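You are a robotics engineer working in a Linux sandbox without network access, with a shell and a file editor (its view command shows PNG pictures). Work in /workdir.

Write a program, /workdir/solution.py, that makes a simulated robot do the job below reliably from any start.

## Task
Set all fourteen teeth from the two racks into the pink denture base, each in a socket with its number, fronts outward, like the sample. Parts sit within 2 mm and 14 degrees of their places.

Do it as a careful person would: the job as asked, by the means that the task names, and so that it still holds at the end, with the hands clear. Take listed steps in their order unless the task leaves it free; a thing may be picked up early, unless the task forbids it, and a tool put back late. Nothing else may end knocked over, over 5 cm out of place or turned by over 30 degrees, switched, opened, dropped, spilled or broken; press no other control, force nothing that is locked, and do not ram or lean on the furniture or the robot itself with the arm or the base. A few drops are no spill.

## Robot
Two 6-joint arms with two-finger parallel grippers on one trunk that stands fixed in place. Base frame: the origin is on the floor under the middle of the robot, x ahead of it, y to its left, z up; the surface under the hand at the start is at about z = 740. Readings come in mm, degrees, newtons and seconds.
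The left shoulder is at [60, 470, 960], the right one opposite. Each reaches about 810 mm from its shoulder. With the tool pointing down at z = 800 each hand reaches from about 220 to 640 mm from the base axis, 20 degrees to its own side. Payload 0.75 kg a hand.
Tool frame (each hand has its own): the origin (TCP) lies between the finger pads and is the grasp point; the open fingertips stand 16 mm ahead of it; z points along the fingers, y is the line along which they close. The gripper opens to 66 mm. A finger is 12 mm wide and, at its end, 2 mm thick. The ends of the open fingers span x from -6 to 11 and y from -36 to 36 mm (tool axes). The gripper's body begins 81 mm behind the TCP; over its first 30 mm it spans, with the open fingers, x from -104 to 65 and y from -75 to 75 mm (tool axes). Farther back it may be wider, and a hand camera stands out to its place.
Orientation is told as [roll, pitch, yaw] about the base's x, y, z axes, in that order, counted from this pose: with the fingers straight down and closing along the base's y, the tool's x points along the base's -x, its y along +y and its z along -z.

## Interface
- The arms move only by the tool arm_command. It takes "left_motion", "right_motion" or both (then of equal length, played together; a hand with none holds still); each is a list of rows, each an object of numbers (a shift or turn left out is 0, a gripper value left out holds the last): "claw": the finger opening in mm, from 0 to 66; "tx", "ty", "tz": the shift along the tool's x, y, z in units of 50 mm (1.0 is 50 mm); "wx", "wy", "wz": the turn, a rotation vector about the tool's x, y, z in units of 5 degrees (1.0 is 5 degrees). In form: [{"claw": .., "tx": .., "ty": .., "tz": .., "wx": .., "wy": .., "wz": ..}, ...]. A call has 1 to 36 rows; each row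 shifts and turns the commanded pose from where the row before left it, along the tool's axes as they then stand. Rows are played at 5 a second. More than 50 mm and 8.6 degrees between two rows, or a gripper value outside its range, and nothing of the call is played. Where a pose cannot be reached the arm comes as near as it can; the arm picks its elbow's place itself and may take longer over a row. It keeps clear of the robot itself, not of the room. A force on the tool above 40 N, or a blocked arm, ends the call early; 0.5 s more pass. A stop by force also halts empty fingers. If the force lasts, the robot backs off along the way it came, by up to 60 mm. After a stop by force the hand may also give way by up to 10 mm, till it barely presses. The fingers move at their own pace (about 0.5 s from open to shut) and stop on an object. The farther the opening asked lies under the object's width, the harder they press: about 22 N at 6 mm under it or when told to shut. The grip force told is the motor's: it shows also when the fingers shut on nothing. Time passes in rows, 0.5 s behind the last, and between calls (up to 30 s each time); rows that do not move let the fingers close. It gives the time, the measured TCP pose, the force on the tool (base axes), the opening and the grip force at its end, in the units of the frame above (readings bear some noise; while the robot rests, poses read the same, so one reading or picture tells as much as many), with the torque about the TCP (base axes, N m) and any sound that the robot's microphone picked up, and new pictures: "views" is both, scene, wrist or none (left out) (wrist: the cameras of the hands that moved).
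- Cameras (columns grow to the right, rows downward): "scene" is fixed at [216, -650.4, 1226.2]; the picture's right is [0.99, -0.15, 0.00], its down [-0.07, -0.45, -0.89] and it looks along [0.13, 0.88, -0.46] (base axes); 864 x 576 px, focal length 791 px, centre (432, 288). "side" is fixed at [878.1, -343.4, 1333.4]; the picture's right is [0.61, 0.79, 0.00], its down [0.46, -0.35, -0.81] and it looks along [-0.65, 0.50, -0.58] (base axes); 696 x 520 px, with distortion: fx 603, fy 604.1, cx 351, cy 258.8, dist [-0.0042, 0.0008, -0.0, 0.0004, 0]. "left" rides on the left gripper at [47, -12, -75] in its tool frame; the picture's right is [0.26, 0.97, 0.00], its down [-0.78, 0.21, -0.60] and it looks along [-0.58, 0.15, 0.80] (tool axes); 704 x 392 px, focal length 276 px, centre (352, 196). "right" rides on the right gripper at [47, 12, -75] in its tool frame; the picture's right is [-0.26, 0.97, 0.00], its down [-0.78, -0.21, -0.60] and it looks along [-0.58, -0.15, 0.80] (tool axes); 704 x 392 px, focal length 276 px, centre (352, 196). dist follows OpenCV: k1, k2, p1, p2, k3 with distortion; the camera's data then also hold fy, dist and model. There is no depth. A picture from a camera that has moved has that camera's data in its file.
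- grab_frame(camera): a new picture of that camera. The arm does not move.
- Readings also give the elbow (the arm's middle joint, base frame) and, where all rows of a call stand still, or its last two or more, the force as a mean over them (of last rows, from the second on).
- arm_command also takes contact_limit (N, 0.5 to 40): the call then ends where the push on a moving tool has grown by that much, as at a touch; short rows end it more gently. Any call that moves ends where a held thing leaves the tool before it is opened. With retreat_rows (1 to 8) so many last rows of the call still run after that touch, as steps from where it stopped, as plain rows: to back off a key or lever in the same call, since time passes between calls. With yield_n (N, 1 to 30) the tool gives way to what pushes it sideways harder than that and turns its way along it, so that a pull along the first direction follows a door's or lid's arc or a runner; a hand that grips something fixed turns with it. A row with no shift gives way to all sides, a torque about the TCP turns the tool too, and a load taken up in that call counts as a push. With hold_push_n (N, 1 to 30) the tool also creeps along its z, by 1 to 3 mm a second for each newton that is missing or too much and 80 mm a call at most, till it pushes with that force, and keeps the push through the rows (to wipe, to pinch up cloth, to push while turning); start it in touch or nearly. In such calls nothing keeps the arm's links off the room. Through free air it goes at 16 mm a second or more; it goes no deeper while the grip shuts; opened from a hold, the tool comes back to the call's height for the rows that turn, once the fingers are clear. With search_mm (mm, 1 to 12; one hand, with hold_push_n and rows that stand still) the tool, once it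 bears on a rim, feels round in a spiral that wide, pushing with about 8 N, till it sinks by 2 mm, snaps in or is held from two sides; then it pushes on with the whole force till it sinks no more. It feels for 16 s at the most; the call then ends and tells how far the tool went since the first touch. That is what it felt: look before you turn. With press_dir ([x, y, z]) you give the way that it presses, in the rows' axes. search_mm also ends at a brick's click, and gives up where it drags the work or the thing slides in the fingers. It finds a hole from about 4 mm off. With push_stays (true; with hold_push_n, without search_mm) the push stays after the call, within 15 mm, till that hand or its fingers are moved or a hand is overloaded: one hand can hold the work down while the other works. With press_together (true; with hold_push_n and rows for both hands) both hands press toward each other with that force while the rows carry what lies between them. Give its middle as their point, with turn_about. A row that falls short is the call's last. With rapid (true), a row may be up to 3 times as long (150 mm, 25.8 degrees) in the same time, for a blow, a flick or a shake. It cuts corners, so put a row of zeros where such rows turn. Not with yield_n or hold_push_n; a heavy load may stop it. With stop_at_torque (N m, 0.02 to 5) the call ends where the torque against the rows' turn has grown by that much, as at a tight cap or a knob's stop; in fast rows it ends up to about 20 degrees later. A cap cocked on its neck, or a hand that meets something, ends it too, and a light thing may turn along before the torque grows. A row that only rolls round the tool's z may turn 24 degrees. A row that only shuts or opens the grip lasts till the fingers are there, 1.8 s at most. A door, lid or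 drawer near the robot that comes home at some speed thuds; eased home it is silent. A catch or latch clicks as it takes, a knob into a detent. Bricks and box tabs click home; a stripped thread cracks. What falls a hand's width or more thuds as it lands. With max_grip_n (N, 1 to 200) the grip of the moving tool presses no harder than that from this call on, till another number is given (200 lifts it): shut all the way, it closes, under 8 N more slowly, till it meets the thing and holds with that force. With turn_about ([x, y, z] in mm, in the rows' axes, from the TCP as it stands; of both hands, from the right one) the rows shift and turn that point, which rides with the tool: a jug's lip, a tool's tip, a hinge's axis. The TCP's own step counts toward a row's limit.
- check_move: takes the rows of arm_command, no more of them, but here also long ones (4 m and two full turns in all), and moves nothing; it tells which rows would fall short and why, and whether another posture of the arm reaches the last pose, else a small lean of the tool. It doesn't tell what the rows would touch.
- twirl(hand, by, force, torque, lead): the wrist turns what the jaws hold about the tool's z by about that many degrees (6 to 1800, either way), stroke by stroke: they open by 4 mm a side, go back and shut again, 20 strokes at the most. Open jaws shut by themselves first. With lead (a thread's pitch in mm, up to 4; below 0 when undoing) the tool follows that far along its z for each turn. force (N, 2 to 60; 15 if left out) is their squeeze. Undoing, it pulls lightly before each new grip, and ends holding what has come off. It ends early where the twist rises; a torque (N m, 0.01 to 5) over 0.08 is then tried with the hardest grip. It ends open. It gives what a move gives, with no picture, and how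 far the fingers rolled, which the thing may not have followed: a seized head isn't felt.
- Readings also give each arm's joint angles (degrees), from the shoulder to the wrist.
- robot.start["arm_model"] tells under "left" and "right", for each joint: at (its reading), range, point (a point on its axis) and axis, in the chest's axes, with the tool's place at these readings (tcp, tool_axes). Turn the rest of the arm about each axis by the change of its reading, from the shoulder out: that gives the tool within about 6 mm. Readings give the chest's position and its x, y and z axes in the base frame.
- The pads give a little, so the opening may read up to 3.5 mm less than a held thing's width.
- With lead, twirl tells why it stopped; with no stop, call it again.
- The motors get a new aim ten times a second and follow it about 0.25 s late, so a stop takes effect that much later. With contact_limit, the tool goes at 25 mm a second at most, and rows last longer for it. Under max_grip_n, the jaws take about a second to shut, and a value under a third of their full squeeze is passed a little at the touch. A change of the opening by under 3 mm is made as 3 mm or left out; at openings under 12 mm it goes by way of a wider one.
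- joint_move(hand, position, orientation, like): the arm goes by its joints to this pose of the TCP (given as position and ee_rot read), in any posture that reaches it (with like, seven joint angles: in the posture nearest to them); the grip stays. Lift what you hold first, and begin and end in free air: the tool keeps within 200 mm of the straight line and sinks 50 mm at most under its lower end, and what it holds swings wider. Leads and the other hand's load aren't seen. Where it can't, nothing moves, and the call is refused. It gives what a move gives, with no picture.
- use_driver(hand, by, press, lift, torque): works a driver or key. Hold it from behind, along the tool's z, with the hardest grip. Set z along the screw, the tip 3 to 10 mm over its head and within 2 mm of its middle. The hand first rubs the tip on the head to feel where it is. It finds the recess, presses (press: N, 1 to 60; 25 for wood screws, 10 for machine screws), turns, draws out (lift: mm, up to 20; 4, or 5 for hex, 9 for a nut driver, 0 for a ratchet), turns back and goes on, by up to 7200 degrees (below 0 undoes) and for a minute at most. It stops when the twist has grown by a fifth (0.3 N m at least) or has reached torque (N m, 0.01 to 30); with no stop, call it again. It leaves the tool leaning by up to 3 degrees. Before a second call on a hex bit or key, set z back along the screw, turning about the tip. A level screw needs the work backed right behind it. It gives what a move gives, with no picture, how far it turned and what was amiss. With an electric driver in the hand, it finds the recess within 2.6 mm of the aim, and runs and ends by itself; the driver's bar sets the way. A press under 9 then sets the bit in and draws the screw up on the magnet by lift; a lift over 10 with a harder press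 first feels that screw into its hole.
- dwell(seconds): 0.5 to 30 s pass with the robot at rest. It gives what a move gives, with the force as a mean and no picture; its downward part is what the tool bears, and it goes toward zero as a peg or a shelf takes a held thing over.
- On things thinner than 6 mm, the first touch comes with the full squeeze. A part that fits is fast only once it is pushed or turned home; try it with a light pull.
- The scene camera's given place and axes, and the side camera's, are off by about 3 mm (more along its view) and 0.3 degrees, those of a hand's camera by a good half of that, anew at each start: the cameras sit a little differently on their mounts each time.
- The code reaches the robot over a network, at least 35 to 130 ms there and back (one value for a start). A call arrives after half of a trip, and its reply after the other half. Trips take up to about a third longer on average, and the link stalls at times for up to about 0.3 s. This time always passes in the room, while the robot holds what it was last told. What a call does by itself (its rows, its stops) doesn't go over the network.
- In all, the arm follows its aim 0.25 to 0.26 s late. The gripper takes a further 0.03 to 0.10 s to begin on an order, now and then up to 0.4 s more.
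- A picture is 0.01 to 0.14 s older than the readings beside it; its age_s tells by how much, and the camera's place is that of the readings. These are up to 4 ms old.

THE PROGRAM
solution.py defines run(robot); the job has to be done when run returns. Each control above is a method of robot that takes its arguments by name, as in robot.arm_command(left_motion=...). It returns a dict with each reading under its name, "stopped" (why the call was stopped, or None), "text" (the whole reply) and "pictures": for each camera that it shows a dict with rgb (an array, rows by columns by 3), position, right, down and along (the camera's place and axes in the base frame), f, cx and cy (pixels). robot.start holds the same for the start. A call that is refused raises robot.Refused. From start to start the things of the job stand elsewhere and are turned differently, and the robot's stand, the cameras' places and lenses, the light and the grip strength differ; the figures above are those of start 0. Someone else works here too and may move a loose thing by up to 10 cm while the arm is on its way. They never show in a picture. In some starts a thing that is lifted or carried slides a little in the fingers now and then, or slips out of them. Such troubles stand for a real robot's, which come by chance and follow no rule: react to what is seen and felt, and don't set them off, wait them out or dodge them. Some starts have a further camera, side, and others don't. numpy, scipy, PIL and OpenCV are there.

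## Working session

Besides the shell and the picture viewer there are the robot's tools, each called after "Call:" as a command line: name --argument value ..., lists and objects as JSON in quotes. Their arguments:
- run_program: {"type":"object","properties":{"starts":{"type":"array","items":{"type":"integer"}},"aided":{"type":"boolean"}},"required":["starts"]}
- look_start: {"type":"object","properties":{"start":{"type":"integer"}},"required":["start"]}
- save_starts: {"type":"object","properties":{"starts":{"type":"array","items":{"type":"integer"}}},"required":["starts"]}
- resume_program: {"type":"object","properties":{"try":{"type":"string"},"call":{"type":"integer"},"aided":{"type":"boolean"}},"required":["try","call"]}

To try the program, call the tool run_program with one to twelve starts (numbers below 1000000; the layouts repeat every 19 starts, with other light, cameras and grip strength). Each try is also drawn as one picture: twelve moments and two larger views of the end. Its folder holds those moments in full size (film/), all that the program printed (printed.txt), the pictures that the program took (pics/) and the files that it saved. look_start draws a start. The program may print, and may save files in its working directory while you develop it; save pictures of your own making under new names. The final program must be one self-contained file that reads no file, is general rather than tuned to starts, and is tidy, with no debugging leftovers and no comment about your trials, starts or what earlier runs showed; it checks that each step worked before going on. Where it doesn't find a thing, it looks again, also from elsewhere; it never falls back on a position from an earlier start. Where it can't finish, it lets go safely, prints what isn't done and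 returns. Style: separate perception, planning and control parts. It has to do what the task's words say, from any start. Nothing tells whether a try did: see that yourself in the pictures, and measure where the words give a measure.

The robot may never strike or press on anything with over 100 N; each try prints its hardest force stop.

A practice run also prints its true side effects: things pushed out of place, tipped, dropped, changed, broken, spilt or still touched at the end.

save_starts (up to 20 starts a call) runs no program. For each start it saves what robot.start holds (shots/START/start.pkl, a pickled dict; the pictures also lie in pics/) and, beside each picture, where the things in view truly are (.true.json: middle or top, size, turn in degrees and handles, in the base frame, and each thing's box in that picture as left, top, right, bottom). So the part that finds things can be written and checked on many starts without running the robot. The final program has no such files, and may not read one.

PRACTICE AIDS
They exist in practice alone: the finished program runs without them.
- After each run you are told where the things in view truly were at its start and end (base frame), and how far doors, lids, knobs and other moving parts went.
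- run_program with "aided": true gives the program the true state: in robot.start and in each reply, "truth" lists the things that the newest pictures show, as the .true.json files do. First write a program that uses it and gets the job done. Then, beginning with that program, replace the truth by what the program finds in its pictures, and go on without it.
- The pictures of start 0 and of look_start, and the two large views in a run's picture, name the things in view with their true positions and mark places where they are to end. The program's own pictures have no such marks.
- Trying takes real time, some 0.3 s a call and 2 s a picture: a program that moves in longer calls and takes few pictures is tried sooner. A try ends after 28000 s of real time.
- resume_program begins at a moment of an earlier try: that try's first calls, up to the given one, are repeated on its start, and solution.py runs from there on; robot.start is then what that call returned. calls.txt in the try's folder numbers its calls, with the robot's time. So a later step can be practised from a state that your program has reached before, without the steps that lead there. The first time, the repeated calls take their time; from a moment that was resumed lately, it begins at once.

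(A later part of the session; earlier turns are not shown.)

```bash
cd /workdir; cat src/a_head.py src/b_parts.py src/bb_teeth.py src/c_view.py
```

```text
"""Set fourteen teeth into the numbered sockets of the pink denture base.

Each arm first calibrates its joints and hand camera against its own fingers, the base and
the teeth.  Every tooth is then recognised by fitting shape models to close views, taken by
the crown, measured again in the fingers, lowered into its socket and checked there.

Units are millimetres and degrees.  A pose is a 4 x 4 matrix.
"""
from dataclasses import dataclass, field
from functools import cached_property

import cv2
import numpy as np
from scipy import ndimage
from scipy.optimize import least_squares, linear_sum_assignment
from scipy.spatial.transform import Rotation

# ======================================================================================
# Geometry
# ======================================================================================

UP = np.array([0.0, 0.0, 1.0])


def pose(rotation=np.eye(3), position=(0, 0, 0)):
    result = np.eye(4)
    result[:3, :3], result[:3, 3] = rotation, position
    return result


def shift(x, y, z):
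    return pose(position=(x, y, z))


def turn(axis, degrees):
    """The pose, or for an array of angles the poses, of a turn about 'x', 'y' or 'z'."""
    angle = np.radians(degrees)
    a, b = {'x': (1, 2), 'y': (2, 0), 'z': (0, 1)}[axis]
    result = np.tile(np.eye(4), np.shape(angle) + (1, 1))
    result[..., a, a] = result[..., b, b] = np.cos(angle)
    result[..., b, a] = np.sin(angle)
    result[..., a, b] = -np.sin(angle)
    return result


def motion(step):
    """The pose of a shift step[:3] with the rotation vector step[3:]."""
    return pose(cv2.Rodrigues(np.radians(np.asarray(step[3:], float)))[0], step[:3])


def step_of(change):
    """The inverse of motion()."""
    return np.r_[change[:3, 3], Rotation.from_matrix(change[:3, :3]).as_rotvec(degrees=True)]


def inverse(frame):
    return pose(frame[:3, :3].T, -frame[:3, 3] @ frame[:3, :3])


def carry(frame, points):
    """Points given in a frame, seen from outside it."""
    return np.asarray(points) @ frame[:3, :3].T + frame[:3, 3]


def standing(x, y, z, yaw):
    return shift(x, y, z) @ turn('z', yaw)


def heading(vector):
    return np.degrees(np.arctan2(vector[1], vector[0]))


def yaw_of(frame):
    return heading((frame[0, 0] + frame[1, 1], frame[1, 0] - frame[0, 1]))


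def tilt_of(frame):
    return np.degrees(np.arccos(np.clip(frame[2, 2], -1, 1)))


def wrap(degrees):
    return (degrees + 180) % 360 - 180


def length(vectors):
    return np.linalg.norm(vectors, axis=-1)


def unit(vectors):
    return vectors / np.maximum(length(vectors), 1e-9)[..., None]


def gap(a, b):
    """The level distance between two points."""
    return length(np.asarray(a)[..., :2] - np.asarray(b)[..., :2])


FINGERS_DOWN = turn('y', 180)


class Chain:
    """One arm's links.  Joints: azimuth, shoulder, elbow, forearm roll, wrist pitch, spin."""

    AXES = 'zyyzyz'
    LOWEST = np.array([-120, -70, 20, -100, 16, -171])
    HIGHEST = np.array([120, 79, 150, 100, 120, 171])

    def __init__(self, model, chest):
        points = np.array(model['point'])
        shoulder, elbow, wrist = points[1], points[3], points[5]
        self.shoulder = shoulder + chest
        self.upper, self.fore = length(elbow - shoulder), length(wrist - elbow)
        self.hand = length(np.array(model['tcp']) - wrist)

    def frames(self, joints):
        """The frames behind the six joints, then the tool's; joints may be an array of rows."""
        frame, frames = shift(*self.shoulder), []
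        for index, link in enumerate((0, self.upper, self.fore, 0, 0, self.hand)):
            frames.append(frame @ turn(self.AXES[index], joints[..., index]))
            frame = frames[-1] @ shift(0, 0, link)
        return frames + [frame]

    def tool(self, joints):
        return self.frames(joints)[-1]

    def jacobian(self, joints, point):
        """How far a point of the tool moves for each degree of each joint: (..., joint, xyz)."""
        *frames, tool = self.frames(joints)
        place = tool[..., :3, :3] @ point + tool[..., :3, 3]
        swings = [np.cross(frame[..., :3, 'xyz'.index(axis)], place - frame[..., :3, 3])
                  for frame, axis in zip(frames, self.AXES)]
        return np.radians(np.stack(swings, axis=-2))

    def levers(self, joints):
        """The lever of the gripper's weight about each joint."""
        return -np.degrees(self.jacobian(joints, np.array([0.0, 0.0, -100.0]))[..., 2])

    def solve(self, tool):
        """The joints for a tool pose; beyond reach, those of the stretched arm."""
        wrist = tool[:3, 3] - self.hand * tool[:3, 2] - self.shoulder
        cosine = (wrist @ wrist - self.upper ** 2 - self.fore ** 2) / (2 * self.upper * self.fore)
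        elbow = np.arccos(np.clip(cosine, -1, 1))
        shoulder = (np.arctan2(length(wrist[:2]), wrist[2])
                    - np.arctan2(self.fore * np.sin(elbow), self.upper + self.fore * np.cos(elbow)))
        arm = np.array([heading(wrist), np.degrees(shoulder), np.degrees(elbow)])
        rest = (turn('z', arm[0]) @ turn('y', arm[1] + arm[2]))[:3, :3].T @ tool[:3, :3]
        return np.r_[arm, heading(rest[:2, 2]), tilt_of(rest), heading((-rest[2, 0], rest[2, 1]))]

    def allows(self, joints, margin=0.0):
        return bool(np.all((joints > self.LOWEST + margin) & (joints < self.HIGHEST - margin)))


# ======================================================================================
# Shapes of the parts
# ======================================================================================

TABLE_Z = 740.0
BASE_HEIGHT = 64.0      # from the table to the rims of the sockets
BASE_RADIUS = 50.0
ROOT_LENGTH = 8.0

# One side of the arch, sockets 1 to 7, in the base's frame (origin level with the rims,
# front toward -y): x, y, yaw, depth, width at the front and at the back, kind of tooth.
SOCKET_TABLE = (
    (4.33, -23.79, 11.8, 5.66, 6.45, 3.73, 'central incisor'),
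    (11.51, -20.85, 33.0, 4.99, 5.01, 2.95, 'lateral incisor'),
    (16.90, -15.87, 51.1, 6.22, 5.55, 3.45, 'canine'),
    (20.88, -9.47, 63.5, 6.83, 4.31, 4.31, 'premolar'),
    (23.70, -2.74, 70.9, 6.83, 4.31, 4.31, 'premolar'),
    (25.91, 5.77, 79.5, 8.05, 7.10, 7.10, 'molar'),
    (27.14, 15.98, 85.6, 8.05, 7.10, 7.10, 'molar'),
)
GUM_WIDTH = 13.5
GUM_END = (27.5, 23.0)

# One finger, in the tool's frame with y counted from its gripping edge: three corners of the
# tip, then the same three edges further back.
FINGER = np.array([[9.21, 0.0, 15.71], [9.21, 1.54, 15.71], [-0.68, 0.0, 15.71],
                   [14.62, 2.31, -10.0], [14.62, 11.98, -10.0], [-9.48, 2.31, -10.0]])
FINGERTIP = np.array([4.3, 0.0, 15.7])      # the middle between the two tips
WIDE_OPEN = 66.0
GRIPPER_BODY = np.array([(x, y, z) for x in np.linspace(-104, 65, 8) for y in np.linspace(-75, 75, 7) for z in (-81, -130)])


def finger_corners(opening, side):
    return (FINGER + [0, opening / 2, 0]) * [1, side, 1]


def gripper_points(opening):
    """Points all over the outside of the fingers and the lower part of the gripper."""
    heights = np.array([15.7, 13, 10, 6, 0, -10, -20, -35, -50, -65, -81])
    sections = [np.interp(-heights, (-15.7, 10, 20, 81), limits) for limits in
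                ((-0.7, -9.5, -16, -36), (9.2, 14.6, 23, 42), (0, 2.3, 3, 8), (1.5, 12, 20, 42))]
    fingers = [(x, side * (y + opening / 2), z) for z, low, high, inner, outer in zip(heights, *sections)
               for x in np.linspace(low, high, 7) for y in (inner, outer) for side in (1, -1)]
    return np.vstack([fingers, GRIPPER_BODY])


@dataclass(eq=False)
class Socket:
    name: str
    kind: str
    frame: np.ndarray       # in the base's frame, like the tooth's but level with the rim
    rim: np.ndarray         # four corners, anticlockwise, in the base's frame

    @property
    def seat(self):
        """The pose of a seated tooth in the base's frame."""
        return self.frame @ shift(0, 0, -ROOT_LENGTH)


def make_sockets():
    """The sockets in their order along the arch."""
    sockets = []
    for side, label in ((-1, 'left'), (1, 'right')):
        for number, (x, y, yaw, depth, front, back, kind) in list(enumerate(SOCKET_TABLE, 1))[::side]:
            frame = standing(side * x, y, 0, side * yaw)
            rim = np.array([[-front, -depth, 0], [front, -depth, 0], [back, depth, 0], [-back, depth, 0]]) / 2
            sockets.append(Socket(f'{number} {label}', kind, frame, carry(frame, rim)))
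    return sockets


SOCKETS = make_sockets()


# Each crown is a blend of lumps with hollows cut out of it.  Both are rounded boxes: the middle's
# y and z, half width, half depth, height below and above the middle, squareness of the level and
# of the upright section, and how y leans with z.
CROWNS = {
    'central incisor': (
        [(-0.05, 11.94, 3.14, 2.84, 5.87, 3.37, 2.93, 3.29, 0.07),
         (-1.09, 13.44, 3.45, 1.09, 4.14, 3.3, 3.3, 2.75, -0.07)],
        [(3.33, 15.35, 5.09, 3.35, 6.56, 4.26, 2.99, 2.57, -0.13)]),
    'lateral incisor': (
        [(0.2, 11.84, 2.39, 3.04, 5.19, 3.31, 2.91, 3.54, 0.13),
         (-1.18, 13.48, 2.57, 1, 3.61, 2.79, 3.51, 2.91, 0.02)],
        [(4.58, 14.22, 4.85, 4.38, 5.72, 4.59, 2.95, 2.3, -0.14)]),
    'canine': (
        [(-0.32, 10.45, 3.03, 3.34, 4.24, 5.68, 2.31, 2.22, -0.11),
         (-0.87, 11.8, 3.07, 2.37, 4.54, 5.86, 2.34, 2.35, -0.08)],
        [(3.03, 16.64, 4.11, 2.2, 5.58, 3.59, 2.74, 2.5, -0.11)]),
    'premolar': (
        [(0, 11.17, 2.96, 4.1, 4.31, 4.53, 2.63, 2.69, 0)],
        [(0, 18.81, 100, 3.69, 5, 5, 1, 1, 0)]),
    'molar': (
        [(0, 11.34, 4.49, 4.89, 4.54, 4.38, 2.97, 3.18, 0)],
        [(0, 18.77, 100, 5.44, 5, 5, 1, 1, 0),
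         (0, 19.5, 6.63, 100, 5, 5, 1, 1, 0)]),
}
ROOT_PLAY = (1.12, 0.22)        # how far the root lies inside its socket's rim, at its tip and top


def rounded_box(x, y, z, numbers):
    """About how far the points of a grid are from the surface of a lump."""
    middle_y, middle_z, wide, deep, below, above, level, upright, lean = numbers
    y, z = y - middle_y - lean * (z - middle_z), z - middle_z
    size = (np.abs(x / wide) ** level + np.abs(y / deep) ** level) ** (upright / level)
    size = (size + np.abs(z / np.where(z < 0, below, above)) ** upright) ** (1 / upright)
    return (size - 1) / (length(np.stack(np.gradient(size, Shape.STEP), -1)) + 1e-3)


class Shape:
    """A kind of tooth.  Its frame is at the root's tip, with z up and the front toward -y."""

    STEP = 0.25
    CORNER = np.array([-6.5, -7.0, -1.5])
    COUNTS = np.array([53, 57, 87])

    def __init__(self, kind, lumps, hollows):
        self.kind = kind
        self.period = 180 if 'molar' in kind else 360       # the turn after which it looks the same
        x, y, z = np.ix_(*[low + self.STEP * np.arange(count) for low, count in zip(self.CORNER, self.COUNTS)])
        crown = -0.35 * np.logaddexp.reduce([-rounded_box(x, y, z, lump) / 0.35 for lump in lumps])
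        for hollow in hollows:
            crown = 0.1 * np.logaddexp(crown / 0.1, -rounded_box(x, y, z, hollow) / 0.1)
        depth, front, back = next(row[3:6] for row in SOCKET_TABLE if row[6] == kind)
        slant = (back - front) / depth / 2
        sides = np.maximum((np.abs(x) - (front + back) / 4 - slant * y) / np.hypot(1, slant), np.abs(y) - depth / 2)
        walls = np.maximum(sides + np.interp(z, (0, ROOT_LENGTH), ROOT_PLAY), np.maximum(-z, z - ROOT_LENGTH))
        self.distances = np.minimum(crown, walls).astype(np.float32)
        normals = unit(np.stack(np.gradient(self.distances), -1))
        shelter = ndimage.gaussian_filter(np.clip(0.5 - self.distances / self.STEP, 0, 1), 1.0 / self.STEP)
        self.table = np.concatenate([self.distances[..., None], normals, shelter[..., None]], -1).reshape(-1, 5)

    @cached_property
    def surface(self):
        """Points all over the tooth."""
        cells = np.argwhere(np.abs(self.distances[::2, ::2, ::2]) < self.STEP) * 2
        values = self.table[np.ravel_multi_index(cells.T, self.COUNTS)]
        return self.CORNER + cells * self.STEP - values[:, :1] * values[:, 1:4]

    @cached_property
    def height(self):
        return self.surface[:, 2].max()

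    def cells(self, points):
        return np.clip((points - self.CORNER) / self.STEP, 0, self.COUNTS - 1.001)

    def lookup(self, points):
        """For each point: its distance from the surface, the normal, and how sheltered it is."""
        cells = self.cells(points)
        whole = cells.astype(int)
        strides = np.array([self.COUNTS[1] * self.COUNTS[2], self.COUNTS[2], 1])
        values = self.table[(np.indices((2, 2, 2)).T @ strides)[..., None] + whole @ strides]
        for share in (cells - whole).T[::-1, :, None].astype(np.float32):
            values = values[0] + share * (values[1] - values[0])
        return values

    def trace(self, origins, directions):
        """Follow rays: which come near the tooth, and how far it is to their first and deepest points."""
        with np.errstate(divide='ignore'):
            ends = (np.array([self.CORNER + 1, self.CORNER + self.COUNTS * self.STEP - 1])[:, None] - origins) / directions
        near, far = ends.min(0).max(1), ends.max(0).min(1)
        rays = np.flatnonzero(far > near)
        origins, directions, near, far = origins[rays], directions[rays], near[rays], far[rays]

        def distances(along):
            cells = (self.cells(origins + along[..., None] * directions) + 0.5).astype(int)
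            return self.distances[cells[..., 0], cells[..., 1], cells[..., 2]]

        along, first = near, near
        least = np.full(len(rays), 9.0)
        deepest = near
        for _ in range(22):
            distance = distances(along)
            first = np.where((distance < least) & (least > 0.0), along, first)
            deepest, least = np.where(distance < least, along, deepest), np.minimum(distance, least)
            along = np.minimum(along + np.maximum(0.85 * distance, 0.5), far)
        keep = least < 0.8
        rays, origins, directions, first, deepest = (item[keep] for item in (rays, origins, directions, first, deepest))
        for step in (0.4, 0.2):
            trials = deepest + np.array([[-step], [0], [step]])
            values = self.lookup((origins + trials[..., None] * directions).reshape(-1, 3))[:, 0].reshape(3, -1)
            deepest = trials[values.argmin(0), np.arange(len(rays))]
        return rays, first, deepest


SHAPES = {kind: Shape(kind, *crown) for kind, crown in CROWNS.items()}


# ======================================================================================
# Perception: cameras and calibration
# ======================================================================================

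def camera_pose(picture):
    axes = np.array([picture['right'], picture['down'], picture['along']], float).T
    return pose(Rotation.from_matrix(axes).as_matrix(), picture['position'])


class Calibration:
    """Where the tool and its camera truly are when the motors read certain joint angles."""

    # Expected size of: joint offsets, sag under load, shift of the shoulder, slip of the camera.
    SPREAD = np.array([2, 2, 2, 4, 4, 4] + [0.5] * 4 + [7] * 3 + [1.5] * 3 + [0.2] * 3, float)

    def __init__(self, chain, mount):
        self.chain, self.nominal_mount = chain, mount
        self.values = np.zeros(len(self.SPREAD))

    @property
    def mount(self):
        return self.nominal_mount @ motion(self.values[13:])

    def joint_errors(self, joints):
        return self.values[:6] + np.r_[0, self.values[6:10], 0] * self.chain.levers(joints) / 500

    def tool(self, joints):
        return shift(*self.values[10:13]) @ self.chain.tool(joints + self.joint_errors(joints))

    def solve(self, tool):
        joints = self.chain.solve(shift(*-self.values[10:13]) @ tool)
        return joints - self.joint_errors(joints - self.values[:6])


class View:
    """A picture and the pose of its camera.  A hand's view also knows the arm's state."""

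    def __init__(self, picture, calibration=None, joints=None, opening=None):
        self.rgb = np.asarray(picture['rgb'])
        self.focal = picture['f']
        self.centre = np.array([picture['cx'], picture['cy']]) - 0.5
        self.size = np.array(self.rgb.shape[1::-1])
        self.calibration, self.joints, self.opening = calibration, joints, opening
        self.tool, self.camera = None, camera_pose(picture)
        self.relocate()

    def relocate(self):
        """Take up the calibration as it stands now."""
        if self.calibration:
            self.tool = self.calibration.tool(self.joints)
            self.camera = self.tool @ self.calibration.mount

    def project(self, points, camera=None):
        camera = self.camera if camera is None else camera
        seen = (np.asarray(points) - camera[:3, 3]) @ camera[:3, :3]
        return self.centre + self.focal * seen[..., :2] / np.maximum(seen[..., 2:], 1e-3)

    def rays(self, pixels):
        slopes = (np.asarray(pixels) - self.centre) / self.focal
        return unit(np.concatenate([slopes, np.ones_like(slopes[..., :1])], -1) @ self.camera[:3, :3].T)

    def on_level(self, pixels, z):
        """Where the rays of some pixels meet a level plane."""
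        rays = self.rays(pixels)
        return self.camera[:3, 3] + rays * (z - self.camera[2, 3]) / np.minimum(rays[..., 2:], -1e-3)

    def scale_at(self, point):
        """Pixels for one millimetre at a point."""
        return self.focal / max((point - self.camera[:3, 3]) @ self.camera[:3, 2], 1.0)

    def shows(self, points, border=4):
        """Whether points are in the picture and not behind the hand's own fingers."""
        pixels = self.project(points)
        inside = np.all((pixels > border) & (pixels < self.size - border - 1), axis=-1)
        column, row = np.moveaxis(np.clip(pixels, 0, self.size - 1).astype(int), -1, 0)
        return inside & ~self.finger_mask[row, column]

    @cached_property
    def finger_mask(self):
        mask = np.zeros(self.rgb.shape[:2], np.uint8)
        for side in (1, -1) if self.calibration else ():
            corners = finger_corners(self.opening, side)
            far_ends = corners[3:] + 1.9 * (corners[3:] - corners[:3])
            outline = self.project(np.vstack([corners, far_ends]), self.calibration.mount)
            cv2.fillConvexPoly(mask, cv2.convexHull(np.round(outline).astype(np.int32)), 1)
        return cv2.dilate(mask, np.ones((3, 3), np.uint8)) > 0

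    @cached_property
    def colour(self):
        """The picture, balanced so that the table is about (1, 1, 1)."""
        pixels = self.rgb[::6, ::6].reshape(-1, 3).astype(np.float32) + 1
        brightness = pixels.sum(1)
        pixels = pixels[brightness >= np.percentile(brightness, 60)]
        return (self.rgb / np.median(pixels, axis=0)).astype(np.float32)

    @cached_property
    def redness(self):
        smooth = cv2.GaussianBlur(self.colour, (0, 0), 0.6)
        return smooth[..., 0] - smooth[..., 1]

    @cached_property
    def pink(self):
        red, green, blue = np.moveaxis(cv2.GaussianBlur(self.colour, (0, 0), 0.8) + 0.03, -1, 0)
        return (red > 1.3 * green) & (blue > 0.93 * green) & (red > 0.12)

    @cached_property
    def yellowness(self):
        smooth = cv2.GaussianBlur(self.colour, (0, 0), 0.8) + 0.04
        return np.log(smooth[..., 1] / smooth[..., 2])


def sample(image, pixels):
    return ndimage.map_coordinates(image, [pixels[..., 1], pixels[..., 0]], order=1, mode='nearest')


def find_edges(image, pixels, normals, reach, contrast):
    """The steepest rise of an image along each normal: where it is, and whether it is clear."""
    steps = np.arange(-reach - 1, reach + 1.01, 0.25)
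    profiles = sample(image, pixels[:, None] + steps[:, None] * normals[:, None])
    rises, steps = profiles[:, 6:] - profiles[:, :-6], steps[3:-3]
    best = np.clip(rises.argmax(1), 1, len(steps) - 2)
    before, peak, after = (rises[np.arange(len(best)), best + offset] for offset in (-1, 0, 1))
    place = steps[best] + 0.25 * np.clip((before - after) / (2 * (before - 2 * peak + after) - 1e-9), -1, 1)
    return pixels + place[:, None] * normals, (peak > contrast) & (best > 1) & (best < len(steps) - 2)


@dataclass
class Edges:
    """Points of a model, and the edges that they were matched with in a view."""
    view: View
    points: np.ndarray
    pixels: np.ndarray
    normals: np.ndarray

    def errors(self, camera):
        """Distances in pixels, given the camera's pose in the model's frame."""
        return ((self.view.project(self.points, camera) - self.pixels) * self.normals).sum(1)


def finger_edges(view, reach):
    """Match the outline of the fingertips, which are black against whatever lies behind."""
    mount, points, normals = view.calibration.mount, [], []
    for side in (1, -1):
        corners = finger_corners(view.opening, side)
        outline = view.project(corners, mount)
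        for a, b in ((1, 4), (0, 2), (2, 5)):
            normal = unit((outline[b] - outline[a])[::-1] * [1, -1])
            normal *= np.sign(normal @ (outline[a] - outline.mean(0)))
            if ((outline - outline[a]) @ normal).max() < 0.01:
                points.append(corners[a] + np.linspace(0.15, 0.75, 5)[:, None] * (corners[b] - corners[a]))
                normals.append(np.tile(normal, (5, 1)))
    points, normals = np.vstack(points), np.vstack(normals)
    grey = cv2.GaussianBlur(view.colour.mean(2), (0, 0), 0.6)
    pixels, clear = find_edges(grey, view.project(points, mount), normals, reach, 0.15)
    return Edges(view, points[clear], pixels[clear], normals[clear])


def calibrate(fingers, rims, spots, base, marks):
    """Adjust the arms' calibrations, the base's pose and the teeth's places to all that was seen.

    fingers and rims are lists of Edges; spots is a list of (view, indices into marks, pixels).
    Returns the base's pose, the marks and the typical error in pixels.
    """
    views = list(dict.fromkeys([edges.view for edges in fingers + rims] + [spot[0] for spot in spots]))
    arms = list(dict.fromkeys(view.calibration for view in views))
    groups = [[view for view in views if view.calibration is arm] for arm in arms]
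    count = len(Calibration.SPREAD)
    free = len(arms) * count

    def unpack(x):
        for arm, values in zip(arms, x[:free].reshape(-1, count)):
            arm.values = values * Calibration.SPREAD
        return base @ standing(x[free], x[free + 1], 0, x[free + 2]), marks + x[free + 3:].reshape(-1, 3)

    def errors(x):
        new_base, new_marks = unpack(x)
        to_base, cameras, mounts = inverse(new_base), {}, {arm: arm.mount for arm in arms}
        for arm, group in zip(arms, groups):
            cameras.update(zip(group, arm.tool(np.array([view.joints for view in group])) @ mounts[arm]))
        return np.concatenate(
            [edges.errors(mounts[edges.view.calibration]) / 0.4 for edges in fingers]
            + [edges.errors(to_base @ cameras[edges.view]) / 1.2 for edges in rims]
            + [(view.project(new_marks[which], cameras[view]) - pixels).ravel() / 0.5
               for view, which, pixels in spots])

    def cost(x):
        misfit = errors(x)
        return np.r_[misfit / (1 + misfit ** 2 / 4) ** 0.4, x[:free], x[free + 5::3] / 0.7, x[free:] / 50]

    start = np.r_[np.concatenate([arm.values / Calibration.SPREAD for arm in arms]), np.zeros(3 + marks.size)]
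    solution = least_squares(cost, start, max_nfev=12).x
    typical = np.median(np.abs(errors(solution)))
    for view in views:
        view.relocate()
        view.__dict__.pop('finger_mask', None)
    return *unpack(solution), typical
```

```bash
cd /workdir; cat src/d_base.py src/e_spot.py
```

```text
# ======================================================================================
# Perception: the denture base
# ======================================================================================

RIM_Z = TABLE_Z + BASE_HEIGHT


def blobs(mask, smallest):
    """The centres and areas of a mask's connected parts."""
    _, _, stats, centres = cv2.connectedComponentsWithStats(mask.astype(np.uint8))
    big = np.flatnonzero(stats[1:, cv2.CC_STAT_AREA] >= smallest) + 1
    return centres[big], stats[big, cv2.CC_STAT_AREA]


def pink_places(view):
    """Where pink things of about the base's size are, were they as high as the base."""
    places = []
    for centre, area in zip(*blobs(cv2.morphologyEx(view.pink.astype(np.uint8), cv2.MORPH_CLOSE,
                                                    np.ones((5, 5), np.uint8)), 60)):
        place = view.on_level(centre, RIM_Z - 5)
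        if 400 < area / view.scale_at(place) ** 2 < 7000:
            places.append(place)
    return places


def draw_base(yaw, scale, half):
    """How red the base looks from above, at scale pixels to the millimetre."""
    def pixels(points):
        return np.round((carry(turn('z', yaw), points)[:, :2] * scale + half) * 16).astype(np.int32)

    ends = [[side * GUM_END[0], GUM_END[1], 0] for side in (-1, 1)]
    arch = pixels([ends[0]] + [socket.frame[:3, 3] for socket in SOCKETS] + [ends[1]])
    image = np.zeros((2 * half + 1, 2 * half + 1), np.uint8)
    cv2.fillPoly(image, [arch], 220, cv2.LINE_AA, 4)
    cv2.polylines(image, [arch], False, 250, round(GUM_WIDTH * scale) - 1, cv2.LINE_AA, 4)
    cv2.fillPoly(image, [pixels(socket.rim) for socket in SOCKETS], 60, cv2.LINE_AA, 4)
    return image.astype(np.float32)


def match_base(view, near, sizes=(1.0,)):
    """Find the base within a few centimetres of a place: the match's quality and the base's pose.

    sizes are the apparent sizes to try, for a camera whose height is uncertain.
    """
    scale, half, span = 1.5, 66, 115
    xs, ys = np.meshgrid(*2 * [np.arange(-span, span + 1) / scale])
    ground = np.dstack([near[0] + xs, near[1] + ys, np.full(xs.shape, RIM_Z)])
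    above = sample(np.clip(view.redness, 0, None), view.project(ground)) * view.shows(ground, 0)

    def match(yaw, size):
        scores = cv2.matchTemplate(above, draw_base(yaw, scale * size, half), cv2.TM_CCOEFF_NORMED)
        _, score, _, (column, row) = cv2.minMaxLoc(scores)
        return score, yaw, size, ground[row + half, column + half]

    rough = max((match(yaw, 1.0) for yaw in range(0, 360, 8)), key=lambda found: found[0])[1]
    score, yaw, size, place = max((match(yaw, size) for yaw in rough + np.arange(-15, 16, 1.5) for size in sizes),
                                  key=lambda found: found[0])
    eye = view.camera[:3, 3]
    return score, standing(*eye + (place - eye) / size, yaw)


def blocked(teeth, points, directions):
    """Whether rays from some points run into any of some teeth, given as (shape, pose)."""
    samples = (points[:, None] + np.arange(1.0, 17.0)[:, None] * directions[:, None]).reshape(-1, 3)
    hit = np.zeros(len(samples), bool)
    for shape, frame in teeth:
        near = np.flatnonzero(length(samples - carry(frame, (0, 0, 9))) < 11)
        hit[near] |= shape.lookup(carry(inverse(frame), samples[near]))[:, 0] < 0.6
    return hit.reshape(len(points), 16).any(1)


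def seated_teeth(sockets):
    """Shapes and poses, in the base's frame, of the teeth that fill some sockets."""
    return [(SHAPES[socket.kind], socket.seat) for socket in sockets]


def rim_edges(view, base, reach, filled=(), others=()):
    """Match the rims of the empty sockets.  others are further teeth, in the base's frame."""
    sockets = [socket for socket in SOCKETS if socket not in filled]
    corners = np.reshape([socket.rim for socket in sockets], (-1, 3))
    sides = np.reshape([np.roll(socket.rim, -1, 0) for socket in sockets], (-1, 3)) - corners
    points = (corners[:, None] + np.linspace(0.22, 0.78, 4)[:, None] * sides[:, None]).reshape(-1, 3)
    camera = inverse(base) @ view.camera
    pixels = view.project(points, camera)
    along = unit(view.project(points + 0.01 * np.repeat(sides, 4, 0), camera) - pixels)
    outward = along[:, ::-1] * [-1, 1]
    found, clear = find_edges(view.redness, pixels, outward, reach, 0.035)
    clear &= view.shows(carry(base, points)) & (sample(view.pink, found + outward) > 0.5)
    clear &= ~blocked(seated_teeth(filled) + list(others), points, unit(camera[:3, 3] - points))
    return Edges(view, points[clear], found[clear], outward[clear])


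def crown_edges(view, base, reach, filled, others=()):
    """Match the outlines of the seated teeth where no other tooth lies before or behind them."""
    camera, teeth = inverse(base) @ view.camera, seated_teeth(filled)
    points, normals = [np.zeros((0, 3))], [np.zeros((0, 3))]
    for index, (shape, seat) in enumerate(teeth):
        crown = shape.surface[shape.surface[:, 2] > ROOT_LENGTH + 1.5]
        spots, faces = carry(seat, crown), shape.lookup(crown)[:, 1:4] @ seat[:3, :3].T
        rays = unit(spots - camera[:3, 3])
        outline = np.flatnonzero(np.abs((faces * rays).sum(1)) < 0.12)[::3]
        spots, faces, rays = spots[outline], faces[outline], rays[outline]
        rest = teeth[:index] + teeth[index + 1:] + list(others)
        free = ~(blocked(rest, spots + faces, rays) | blocked(rest, spots + faces, -rays))
        points.append(spots[free])
        normals.append(faces[free])
    points, normals = np.vstack(points), np.vstack(normals)
    pixels = view.project(points, camera)
    outward = unit(view.project(points + 0.01 * normals, camera) - pixels)
    found, clear = find_edges(-view.yellowness, pixels, outward, reach, 0.035)
    clear &= view.shows(carry(base, points + normals))
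    return Edges(view, points[clear], found[clear], outward[clear])


def fit_base(view, base, spread, reaches=(4, 2.5, 1.5, 1.5), filled=(), others=()):
    """Refine the base's pose on the rims of its sockets and the outlines of its teeth.

    spread is how far each of the six coordinates may be off.  Returns the pose and the
    number of edge points that agree with it.
    """
    x, agreeing = np.zeros(6), 0
    for reach in reaches:
        matches = [find(view, base @ motion(x * spread), reach, filled, others) for find in (rim_edges, crown_edges)]

        def cost(x):
            camera = inverse(base @ motion(x * spread)) @ view.camera
            misfit = np.concatenate([edges.errors(camera) for edges in matches])
            return np.r_[misfit / np.sqrt(1 + (misfit * 4 / reach) ** 2) / 0.4, x]

        result = least_squares(cost, x, max_nfev=10)
        x, agreeing = result.x, int(np.sum(np.abs(result.fun[:-6]) < 0.75))
    return base @ motion(x * spread), agreeing


# ======================================================================================
# Perception: spotting teeth
# ======================================================================================

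SPOT_Z = TABLE_Z + 10.2     # the middle of a standing tooth


def ivory_spots(view):
    """The pixels at the middles of small ivory things on the table."""
    level = np.clip(view.yellowness * 300 + 128, 0, 255).astype(np.uint8)
    excess = view.yellowness - (cv2.medianBlur(level, 61) - 128.0) / 300
    red, green, _ = np.moveaxis(cv2.GaussianBlur(view.colour, (0, 0), 0.8), -1, 0)
    ivory = (excess > 0.06) & (green > 0.17) & (red > 0.95 * green) & (red < 1.25 * green)
    near_pink = cv2.dilate(cv2.erode(view.pink.astype(np.uint8), np.ones((2, 2))), np.ones((19, 19))) > 0
    spots = []
    for centre, area in zip(*blobs(ivory, 8)):
        place = view.on_level(centre, SPOT_Z)
        distance = length(place - view.camera[:3, 3])
        solid = view.scale_at(place) ** 3 * distance / view.focal
        if (distance < view.focal * 1.4 and 18 < area / solid < 230 and view.shows(place, 8)
                and not near_pink[int(centre[1]), int(centre[0])]):
            spots.append(centre)
    return np.reshape(spots, (-1, 2))


def gather_spots(sightings, radius):
    """Group the spots of several views by their places on the table.

    sightings is a list of (view, pixels).  Returns the groups' places, for each the share of
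    the views covering it that saw it, and the (view, group indices, pixels) of each view.
    """
    places = np.vstack([view.on_level(pixels, SPOT_Z) for view, pixels in sightings])
    owner, group, marks = np.repeat(range(len(sightings)), [len(p) for _, p in sightings]), [], []
    group, close = np.full(len(places), -1), gap(places[:, None], places) < radius
    while (support := (close & (group < 0)).sum(1) * (group < 0)).any():
        members = close[support.argmax()] & (group < 0)
        group[members] = len(marks)
        marks.append(np.median(places[members], axis=0))
    marks = np.reshape(marks, (-1, 3))
    chances = sum(view.shows(marks, 8) & (length(marks - view.camera[:3, 3]) < view.focal * 1.2)
                  for view, _ in sightings)
    votes = np.array([len(set(owner[group == index])) for index in range(len(marks))])
    return marks, votes, chances, [(view, group[owner == index], pixels)
                                   for index, (view, pixels) in enumerate(sightings)]
```

```bash
cd /workdir; cat src/f_fit.py src/k_plan.py
```

```text
# ======================================================================================
# Perception: fitting a tooth's shape to pictures
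# ======================================================================================

def blurred(images, sigma):
    """Blur a stack of square images with any number of channels."""
    return cv2.GaussianBlur(images.reshape(-1, *images.shape[2:]), (0, 0), sigma).reshape(images.shape)


def widened(masks, radius):
    disc = cv2.getStructuringElement(cv2.MORPH_ELLIPSE, (2 * radius + 1, 2 * radius + 1))
    return np.array([cv2.dilate(mask.astype(np.uint8), disc) > 0 for mask in masks])


def fill_in(images, known):
    """Spread the known pixels of a stack of images over the others."""
    result, total = 0, 1e-12
    for sigma, share in ((1.0, 1.0), (2.0, 1e-2), (4.0, 1e-4), (12.0, 1e-6)):
        weights = known[..., None].astype(np.float32)
        result = result + share * np.array([cv2.GaussianBlur(image, (0, 0), sigma) for image in images * weights])
        total = total + share * np.array([cv2.GaussianBlur(image, (0, 0), sigma) for image in weights])[..., None]
    return np.where(known[..., None], images, result / total)


@dataclass
class Match:
    """A shape in a pose, and how badly it fits the pictures."""
    shape: Shape
    frame: np.ndarray
    cost: float
    offsets: np.ndarray     # for each view, pixels by which the picture lies off its calibration

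    def resembles(self, other, degrees):
        change = inverse(self.frame) @ other.frame
        return other.shape is self.shape and length(change[:3, 3]) < 4 and any(
            length(step_of(change @ turn('z', yaw))[3:]) < degrees for yaw in range(0, 360, self.shape.period))


class Patches:
    """The parts of some views round a place, to be compared with drawings of a tooth.

    A drawing is the background, filled in from around the tooth, with the shape laid over it,
    shaded by whatever light fits best.  Brightness and yellowness are compared.
    """

    NOISE = np.array([0.045, 0.02], np.float32)

    def __init__(self, views, corners, blur=0.8):
        self.views, self.blur = views, blur
        outlines = np.array([view.project(corners) for view in views])
        size = np.ptp(outlines, axis=1).max(0).astype(int) + 10
        starts = np.round((outlines.min(1) + outlines.max(1) - size) / 2).astype(int)
        self.pixels = starts[:, None, None] + np.indices(size).T
        self.area = size.prod()
        inside = np.array([np.all((pixels >= 0) & (pixels < view.size), -1) for view, pixels in zip(views, self.pixels)])

        def cut(name):
            return np.array([getattr(view, name)[tuple(np.clip(pixels, 0, view.size - 1).T[::-1])].swapaxes(0, 1)
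                             for view, pixels in zip(views, self.pixels)])

        self.image = blurred(cut('colour') @ np.array([[0.3, 0.5], [0.6, 0.5], [0.1, -1]], np.float32), 0.5)
        self.usable = inside & ~cut('finger_mask')
        smooth = blurred(self.image, 0.8)
        ratio = smooth[..., 1] / (smooth[..., 0] + 0.1)
        excess = ratio - np.median(ratio, axis=(1, 2), keepdims=True)
        self.ivory = excess > np.clip(0.45 * np.percentile(excess, 96, axis=(1, 2), keepdims=True), 0.04, 0.1)
        self.palest = np.median(ratio, axis=(1, 2)) + 0.08
        self.separate(self.ivory)

    def outline(self, matches):
        """What some matches cover, with the ivory that adjoins it."""
        covered = np.any([self.draw(match.shape, match.frame, self.cast(match.shape, match.frame, match.offsets))[..., 0] > 0.5
                          for match in matches], axis=0)
        return covered | (self.ivory & widened(covered, 2))

    def separate(self, teeth):
        """Fill in the background behind a mask."""
        covered = widened(teeth, 3)
        self.background = fill_in(self.image, self.usable & ~covered)
        self.weights = (self.usable[..., None] / self.NOISE).astype(np.float32)

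    def cast(self, shape, frame, offsets):
        """The rays that meet a shape: their pixels, directions, first and deepest points, and widths."""
        directions = np.vstack([view.rays(pixels - offset).reshape(-1, 3)
                                for view, pixels, offset in zip(self.views, self.pixels, offsets)])
        origins = np.repeat([view.camera[:3, 3] for view in self.views], self.area, axis=0)
        rays, first, deepest = shape.trace(carry(inverse(frame), origins), directions @ frame[:3, :3])
        origins, directions = origins[rays], directions[rays]
        widths = np.array([1 / view.scale_at(frame[:3, 3]) for view in self.views])[rays // self.area]
        return rays, directions, origins + first[:, None] * directions, origins + deepest[:, None] * directions, widths

    def draw(self, shape, frame, cast):
        """Images of the terms that the shading is made of; the first is how much of a pixel is covered."""
        rays, directions, first, deepest, widths = cast
        back = inverse(frame)
        cover = np.clip(0.5 - shape.lookup(carry(back, deepest))[:, 0] / widths / 1.2, 0, 1)
        points, directions = carry(back, first), directions @ frame[:3, :3]
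        values = shape.lookup(points)
        points = points + directions * np.clip(values[:, 0] / np.maximum(-(values[:, 1:4] * directions).sum(1), 0.35), -0.6, 0.3)[:, None]
        values = shape.lookup(points)
        x, y, z = frame[:3, :3] @ unit(values[:, 1:4]).T
        shelter = np.maximum(values[:, 4] + 0.36 * values[:, 0] - 0.4, 0) * (points[:, 2] > 10)
        terms = np.zeros((self.image[..., 0].size, 11), np.float32)
        terms[rays] = (cover * np.array([np.ones_like(x), x, y, z, x * y, x * z, y * z, x * x - y * y, z * z - 0.3,
                                         4 * shelter, points[:, 2] / 10 - 1])).T
        return terms.reshape(*self.image.shape[:3], -1)

    def compose(self, terms, light, tint):
        """The drawing for a given light."""
        layers = np.stack([terms[..., 0], (terms @ light[:, None, :, None])[..., 0]], -1)
        sharp, soft = blurred(layers, self.blur), blurred(layers, np.hypot(self.blur, 0.8))
        cover = np.stack([sharp[..., 0], soft[..., 0]], -1)
        return np.stack([sharp[..., 1], soft[..., 1] * tint[:, None, None]], -1) + (1 - cover) * self.background

    STIFFNESS = np.diag([0.1, 20, 20, 20, 100, 100, 100, 100, 100, 100, 100]).astype(np.float32)

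    def illuminate(self, terms):
        """The light and tint that fit best, the misfit that is left, and each pixel's trust."""
        count = len(self.views)
        basis = blurred(terms, self.blur)
        wanted = (self.image[..., 0] - (1 - basis[..., 0]) * self.background[..., 0]).reshape(count, -1, 1)
        basis, trust = basis.reshape(count, -1, 11), np.ones_like(self.image)
        for _ in range(2):
            weighted = (basis * (trust * self.weights ** 2)[..., 0].reshape(count, -1, 1)).swapaxes(1, 2)
            light = np.linalg.solve(weighted @ basis + self.STIFFNESS, weighted @ wanted)[..., 0]
            plain = self.compose(terms, light, np.zeros(count, np.float32))
            yellow = blurred((terms @ light[:, None, :, None])[..., 0], np.hypot(self.blur, 0.8))
            weighted = yellow * (trust * self.weights ** 2)[..., 1]
            tint = np.clip((weighted * (self.image - plain)[..., 1]).sum((1, 2)) / ((weighted * yellow).sum((1, 2)) + 1e-6), self.palest, 0.5)
            plain[..., 1] += yellow * tint[:, None, None]
            misfit = (plain - self.image) * self.weights
            trust = 1 / (1 + misfit ** 2 / 4)
        return light, tint, misfit, trust, basis

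    def cost(self, misfit):
        return float(4 * np.log1p(misfit ** 2 / 4).sum())

    def slopes(self, images, basis, trust):
        """Columns of a least-squares problem from changed drawings, less what the light could explain."""
        count = len(self.views)
        root = self.weights * np.sqrt(trust)
        columns = (np.stack(images, -1) * root[..., None]).reshape(count, -1, 2, len(images))
        basis = basis * root[..., 0].reshape(count, -1, 1)
        across = basis.swapaxes(1, 2)
        columns[:, :, 0] -= basis @ np.linalg.solve(across @ basis + self.STIFFNESS, across @ columns[:, :, 0])
        return columns.reshape(count, -1, len(images))

    def score(self, shape, frame, offsets=None):
        offsets = np.zeros((len(self.views), 2)) if offsets is None else offsets
        misfit = self.illuminate(self.draw(shape, frame, self.cast(shape, frame, offsets)))[2]
        return Match(shape, frame, self.cost(misfit), offsets)

    def columns(self, shape, frame, cast, light, tint, drawing, turns):
        """How the drawing changes with each shift, and with some turns, of the shape about its middle."""
        middle, changes = shift(0, 0, shape.height / 2), []
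        for index in [0, 1, 2] + turns:
            size = 0.1 if index < 3 else 1.5
            moved = frame @ middle @ motion(np.eye(6)[index] * size) @ inverse(middle)
            changes.append((self.compose(self.draw(shape, moved, cast), light, tint) - drawing) / size)
        return changes

    def refine(self, shape, frame, spread, rounds=6, slack=0.8, offsets=None):
        """Improve a pose.  spread is how far it may be off, along and about the tooth's own axes;
        slack is how many pixels each view may be off."""
        count, spread = len(self.views), np.asarray(spread, float)
        turns = [index for index in (3, 4, 5) if spread[index] > 0]
        free, middle = [0, 1, 2] + turns, shift(0, 0, shape.height / 2)
        scales = np.r_[spread[free], np.full(2 * count, slack)]
        x = np.r_[np.zeros(len(free)), np.zeros(2 * count) if offsets is None else offsets.ravel() / slack]
        best = None
        for remaining in range(rounds, -1, -1):
            moved = frame @ middle @ motion((x * scales)[:len(free)] @ np.eye(6)[free]) @ inverse(middle)
            offsets = (x * scales)[len(free):].reshape(-1, 2)
            cast = self.cast(shape, moved, offsets)
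            terms = self.draw(shape, moved, cast)
            light, tint, misfit, trust, basis = self.illuminate(terms)
            match = Match(shape, moved, self.cost(misfit) + self.DOUBT * x @ x, offsets)
            gain = np.inf if best is None else best.cost - match.cost
            best = match if gain > 0 else best
            if not remaining or abs(gain) < 0.001 * match.cost:
                return best
            drawing = self.compose(terms, light, tint)
            slopes = self.slopes(self.columns(shape, moved, cast, light, tint, drawing, turns), basis, trust)
            jacobian = np.zeros((count, slopes.shape[1], len(x)), np.float32)
            jacobian[..., :len(free)] = slopes
            for index, view in enumerate(self.views):
                across = moved[:3, :3].T @ view.camera[:3, :2] / view.scale_at(moved[:3, 3])
                jacobian[index, :, len(free) + 2 * index:][:, :2] = slopes[index, :, :3] @ across
            jacobian = jacobian.reshape(-1, len(x)) * scales
            x = x - 1.2 * np.linalg.solve(jacobian.T @ jacobian + self.DOUBT * np.eye(len(x)),
                                          jacobian.T @ (misfit * np.sqrt(trust)).ravel() + self.DOUBT * x)

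    DOUBT = 8.0

    def contest(self, matches, spread):
        """Refine rival matches, dropping the poor and the duplicate ones; the best comes first."""
        for rounds, survivors in ((1, 20), (2, 10), (4, 6), (6, 6)):
            ranked = sorted((self.refine(match.shape, match.frame, spread, rounds, offsets=match.offsets)
                             for match in matches), key=lambda match: match.cost)
            matches = []
            for match in ranked:
                if len(matches) < survivors and not any(match.resembles(other, 12) for other in matches):
                    matches.append(match)
            self.separate(self.outline(matches[:2]))
        return matches


def standing_hull(place):
    """Points that enclose any tooth standing at a place."""
    return np.array([[place[0] + 5.5 * np.cos(a), place[1] + 5.5 * np.sin(a), TABLE_Z + z]
                     for a in np.arange(8) * np.pi / 4 for z in (-1, 18)])


def recognise_standing(patches, place, kinds):
    """The likely ways in which a tooth of one of some kinds stands near a place, the best first."""
    rough = patches.refine(SHAPES['premolar'], standing(*place[:2], TABLE_Z, 0), (2, 2, 0.7, 0, 0, 60))
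    patches.separate(patches.outline([rough]))
    starts = [Match(SHAPES[kind], standing(*rough.frame[:2, 3], TABLE_Z, yaw), 0, None)
              for kind in kinds for yaw in range(0, SHAPES[kind].period, 30)]
    return patches.contest(starts, (2, 2, 0.7, 0, 0, 30))
# ======================================================================================
# Planning
# ======================================================================================

CLUTTER_Z = TABLE_Z + 62    # other things near the work are no higher than this


class Ground:
    """What is known to stand on the table."""

    def __init__(self, base):
        self.base = base
        self.posts = []         # round things: (place, radius, top)

    def heights(self, points):
        heights = np.where(points[:, 0] < 195, 845.0, TABLE_Z)      # the robot's own deck
        for place, radius, top in self.posts + [(self.base[:3, 3], BASE_RADIUS + 3, RIM_Z - 11), (self.base[:3, 3], 41, RIM_Z + 11)]:
            heights = np.where(gap(points, place) < radius, np.maximum(heights, top), heights)
        return heights


@dataclass(eq=False)
class Hold:
    """A way to hold a tooth."""
    tool: np.ndarray        # the tool's pose in the tooth's frame
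    width: float
    sideways: bool          # the fingers are on the tooth's sides, not on its front and back
    lean: float             # of the tool from the tooth's axis; positive with the camera's side low

    @property
    def approach(self):
        """The opening with which the fingers come down round the tooth."""
        return max(self.width + 8, 13.0)


def make_hold(shape, yaw, lean):
    grip = shift(0, 0, GRIP_HEIGHT[shape.kind])
    tool = grip @ turn('z', yaw) @ turn('y', 180 - lean) @ shift(*-(FINGERTIP - (0, 0, 1.5)))
    points = carry(inverse(tool), shape.surface)
    across = points[points[:, 2] < FINGERTIP[2], 1]
    return Hold(tool @ shift(0, (across.min() + across.max()) / 2, 0), np.ptp(across), yaw % 180 != 0, lean)


GRIP_HEIGHT = {'central incisor': 12.5, 'lateral incisor': 12.0, 'canine': 12.5, 'premolar': 11.7, 'molar': 11.7}
HOLDS = {kind: [make_hold(shape, yaw, lean) for yaw in range(0, 360, 90) for lean in (-45, -35, -25, -15, -8, 0, 8, 16, 25, 35, 45)]
         for kind, shape in SHAPES.items()}


def strain(arm, tool):
    """How awkward a tool pose is for an arm; infinite where it cannot be taken up."""
    joints = arm.calibration.solve(tool)
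    if not arm.chain.allows(joints, 4):
        return np.inf
    return max(45 - joints[2], 0) ** 2 / 100 + max(30 - joints[4], 0) ** 2 / 100


def viewpoints(arm, target, ground):
    """Joint angles for close looks at a place on the table, each from as new a side as possible."""
    outline, options = gripper_points(40), []
    sight = arm.calibration.mount[:3, :3] @ unit(np.array([0, -0.5, 1]))
    for lean in (8, 30, 42):
        for yaw in heading(target - arm.chain.shoulder) + np.arange(0, 360, 20):
            tool = turn('z', yaw) @ turn('y', 180 - lean)
            ray = tool[:3, :3] @ sight
            for distance in range(110, 200, 5):
                tool[:3, 3] = target - distance * ray - tool[:3, :3] @ arm.calibration.mount[:3, 3]
                points = carry(tool, outline)
                if np.all(points[:, 2] > np.maximum(ground.heights(points) + 8, CLUTTER_Z)):
                    if strain(arm, tool) < np.inf:
                        options.append((ray, arm.calibration.solve(tool), distance + 2 * abs(lean - 30) / 3))
                    break
    rays = []
    while options:
        def merit(option):
            ray, joints, distance = option
            novelty = min([length(ray - other) for other in rays] + [0.8])
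            return 200 * novelty - distance - 0.15 * np.abs(joints - arm.joints).max()

        ray, joints, _ = options.pop(max(range(len(options)), key=lambda index: merit(options[index])))
        rays.append(ray)
        yield joints


def pick_cost(arm, tool, opening, place, ground):
    """What speaks against coming down to a tool pose at a tooth on the table."""
    cost = strain(arm, tool) + strain(arm, shift(0, 0, 45) @ tool)
    if cost < np.inf:
        points = carry(tool, gripper_points(opening))
        known = np.max(ground.heights(points) - points[:, 2])
        unknown = np.max(np.minimum(TABLE_Z + 1.3 * (gap(points, place) - 22), CLUTTER_Z) - points[:, 2])
        cost += (np.inf if known > 5 else 4 * max(known + 0.3, 0)) + 0.25 * max(unknown, 0)
    return cost


def room_to_sink(hold, socket, flip, filled):
    """How deep the root can enter its socket before the fingers meet the gum or another tooth."""
    tool = socket.frame @ turn('z', flip) @ hold.tool
    points = carry(tool, np.vstack([gripper_points(hold.width - 0.8), gripper_points(hold.width + 3)]))
    points = points[(points[:, 2] < 20) & (gap(points, socket.frame[:3, 3]) < 30)]
    depths = np.arange(0, 7.1, 0.5)
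    sunk = (points - depths[:, None, None] * UP).reshape(-1, 3)
    hit = sunk[:, 2] < 0.5
    for shape, seat in seated_teeth(filled):
        if gap(seat[:3, 3], socket.frame[:3, 3]) < 25:
            hit |= shape.lookup(carry(inverse(seat), sunk))[:, 0] < 0
    return depths[max(np.argmax(np.r_[hit.reshape(len(depths), -1).any(1), True]) - 1, 0)]


@dataclass(eq=False)
class Transfer:
    """One way to take a tooth to a socket."""
    cost: float
    arm: object
    hold: Hold
    socket: Socket
    flip: float             # 180 where a tooth that looks the same both ways goes in turned round


def transfers(arms, match, socket, filled, ground):
    """All ways to take a tooth straight to a socket, the best first."""
    found = []
    for arm in arms:
        for hold in HOLDS[match.shape.kind]:
            first = pick_cost(arm, match.frame @ hold.tool, hold.approach, match.frame[:3, 3], ground)
            for flip in range(0, 360, match.shape.period) if first < np.inf else ():
                tool = ground.base @ socket.frame @ turn('z', flip) @ hold.tool
                cost = first + 2 * strain(arm, tool) + strain(arm, shift(0, 0, 30) @ tool)
                body = carry(tool, GRIPPER_BODY)
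                if cost < np.inf and np.all(body[:, 2] > np.maximum(ground.heights(body) + 12, CLUTTER_Z)):
                    cost += abs(hold.lean) / 12 + 3 * (-40 < hold.lean < -10) + hold.sideways
                    cost += 2 * max(4 - room_to_sink(hold, socket, flip, filled), 0) ** 2
                    found.append(Transfer(cost, arm, hold, socket, flip))
    return sorted(found, key=lambda transfer: transfer.cost)
```

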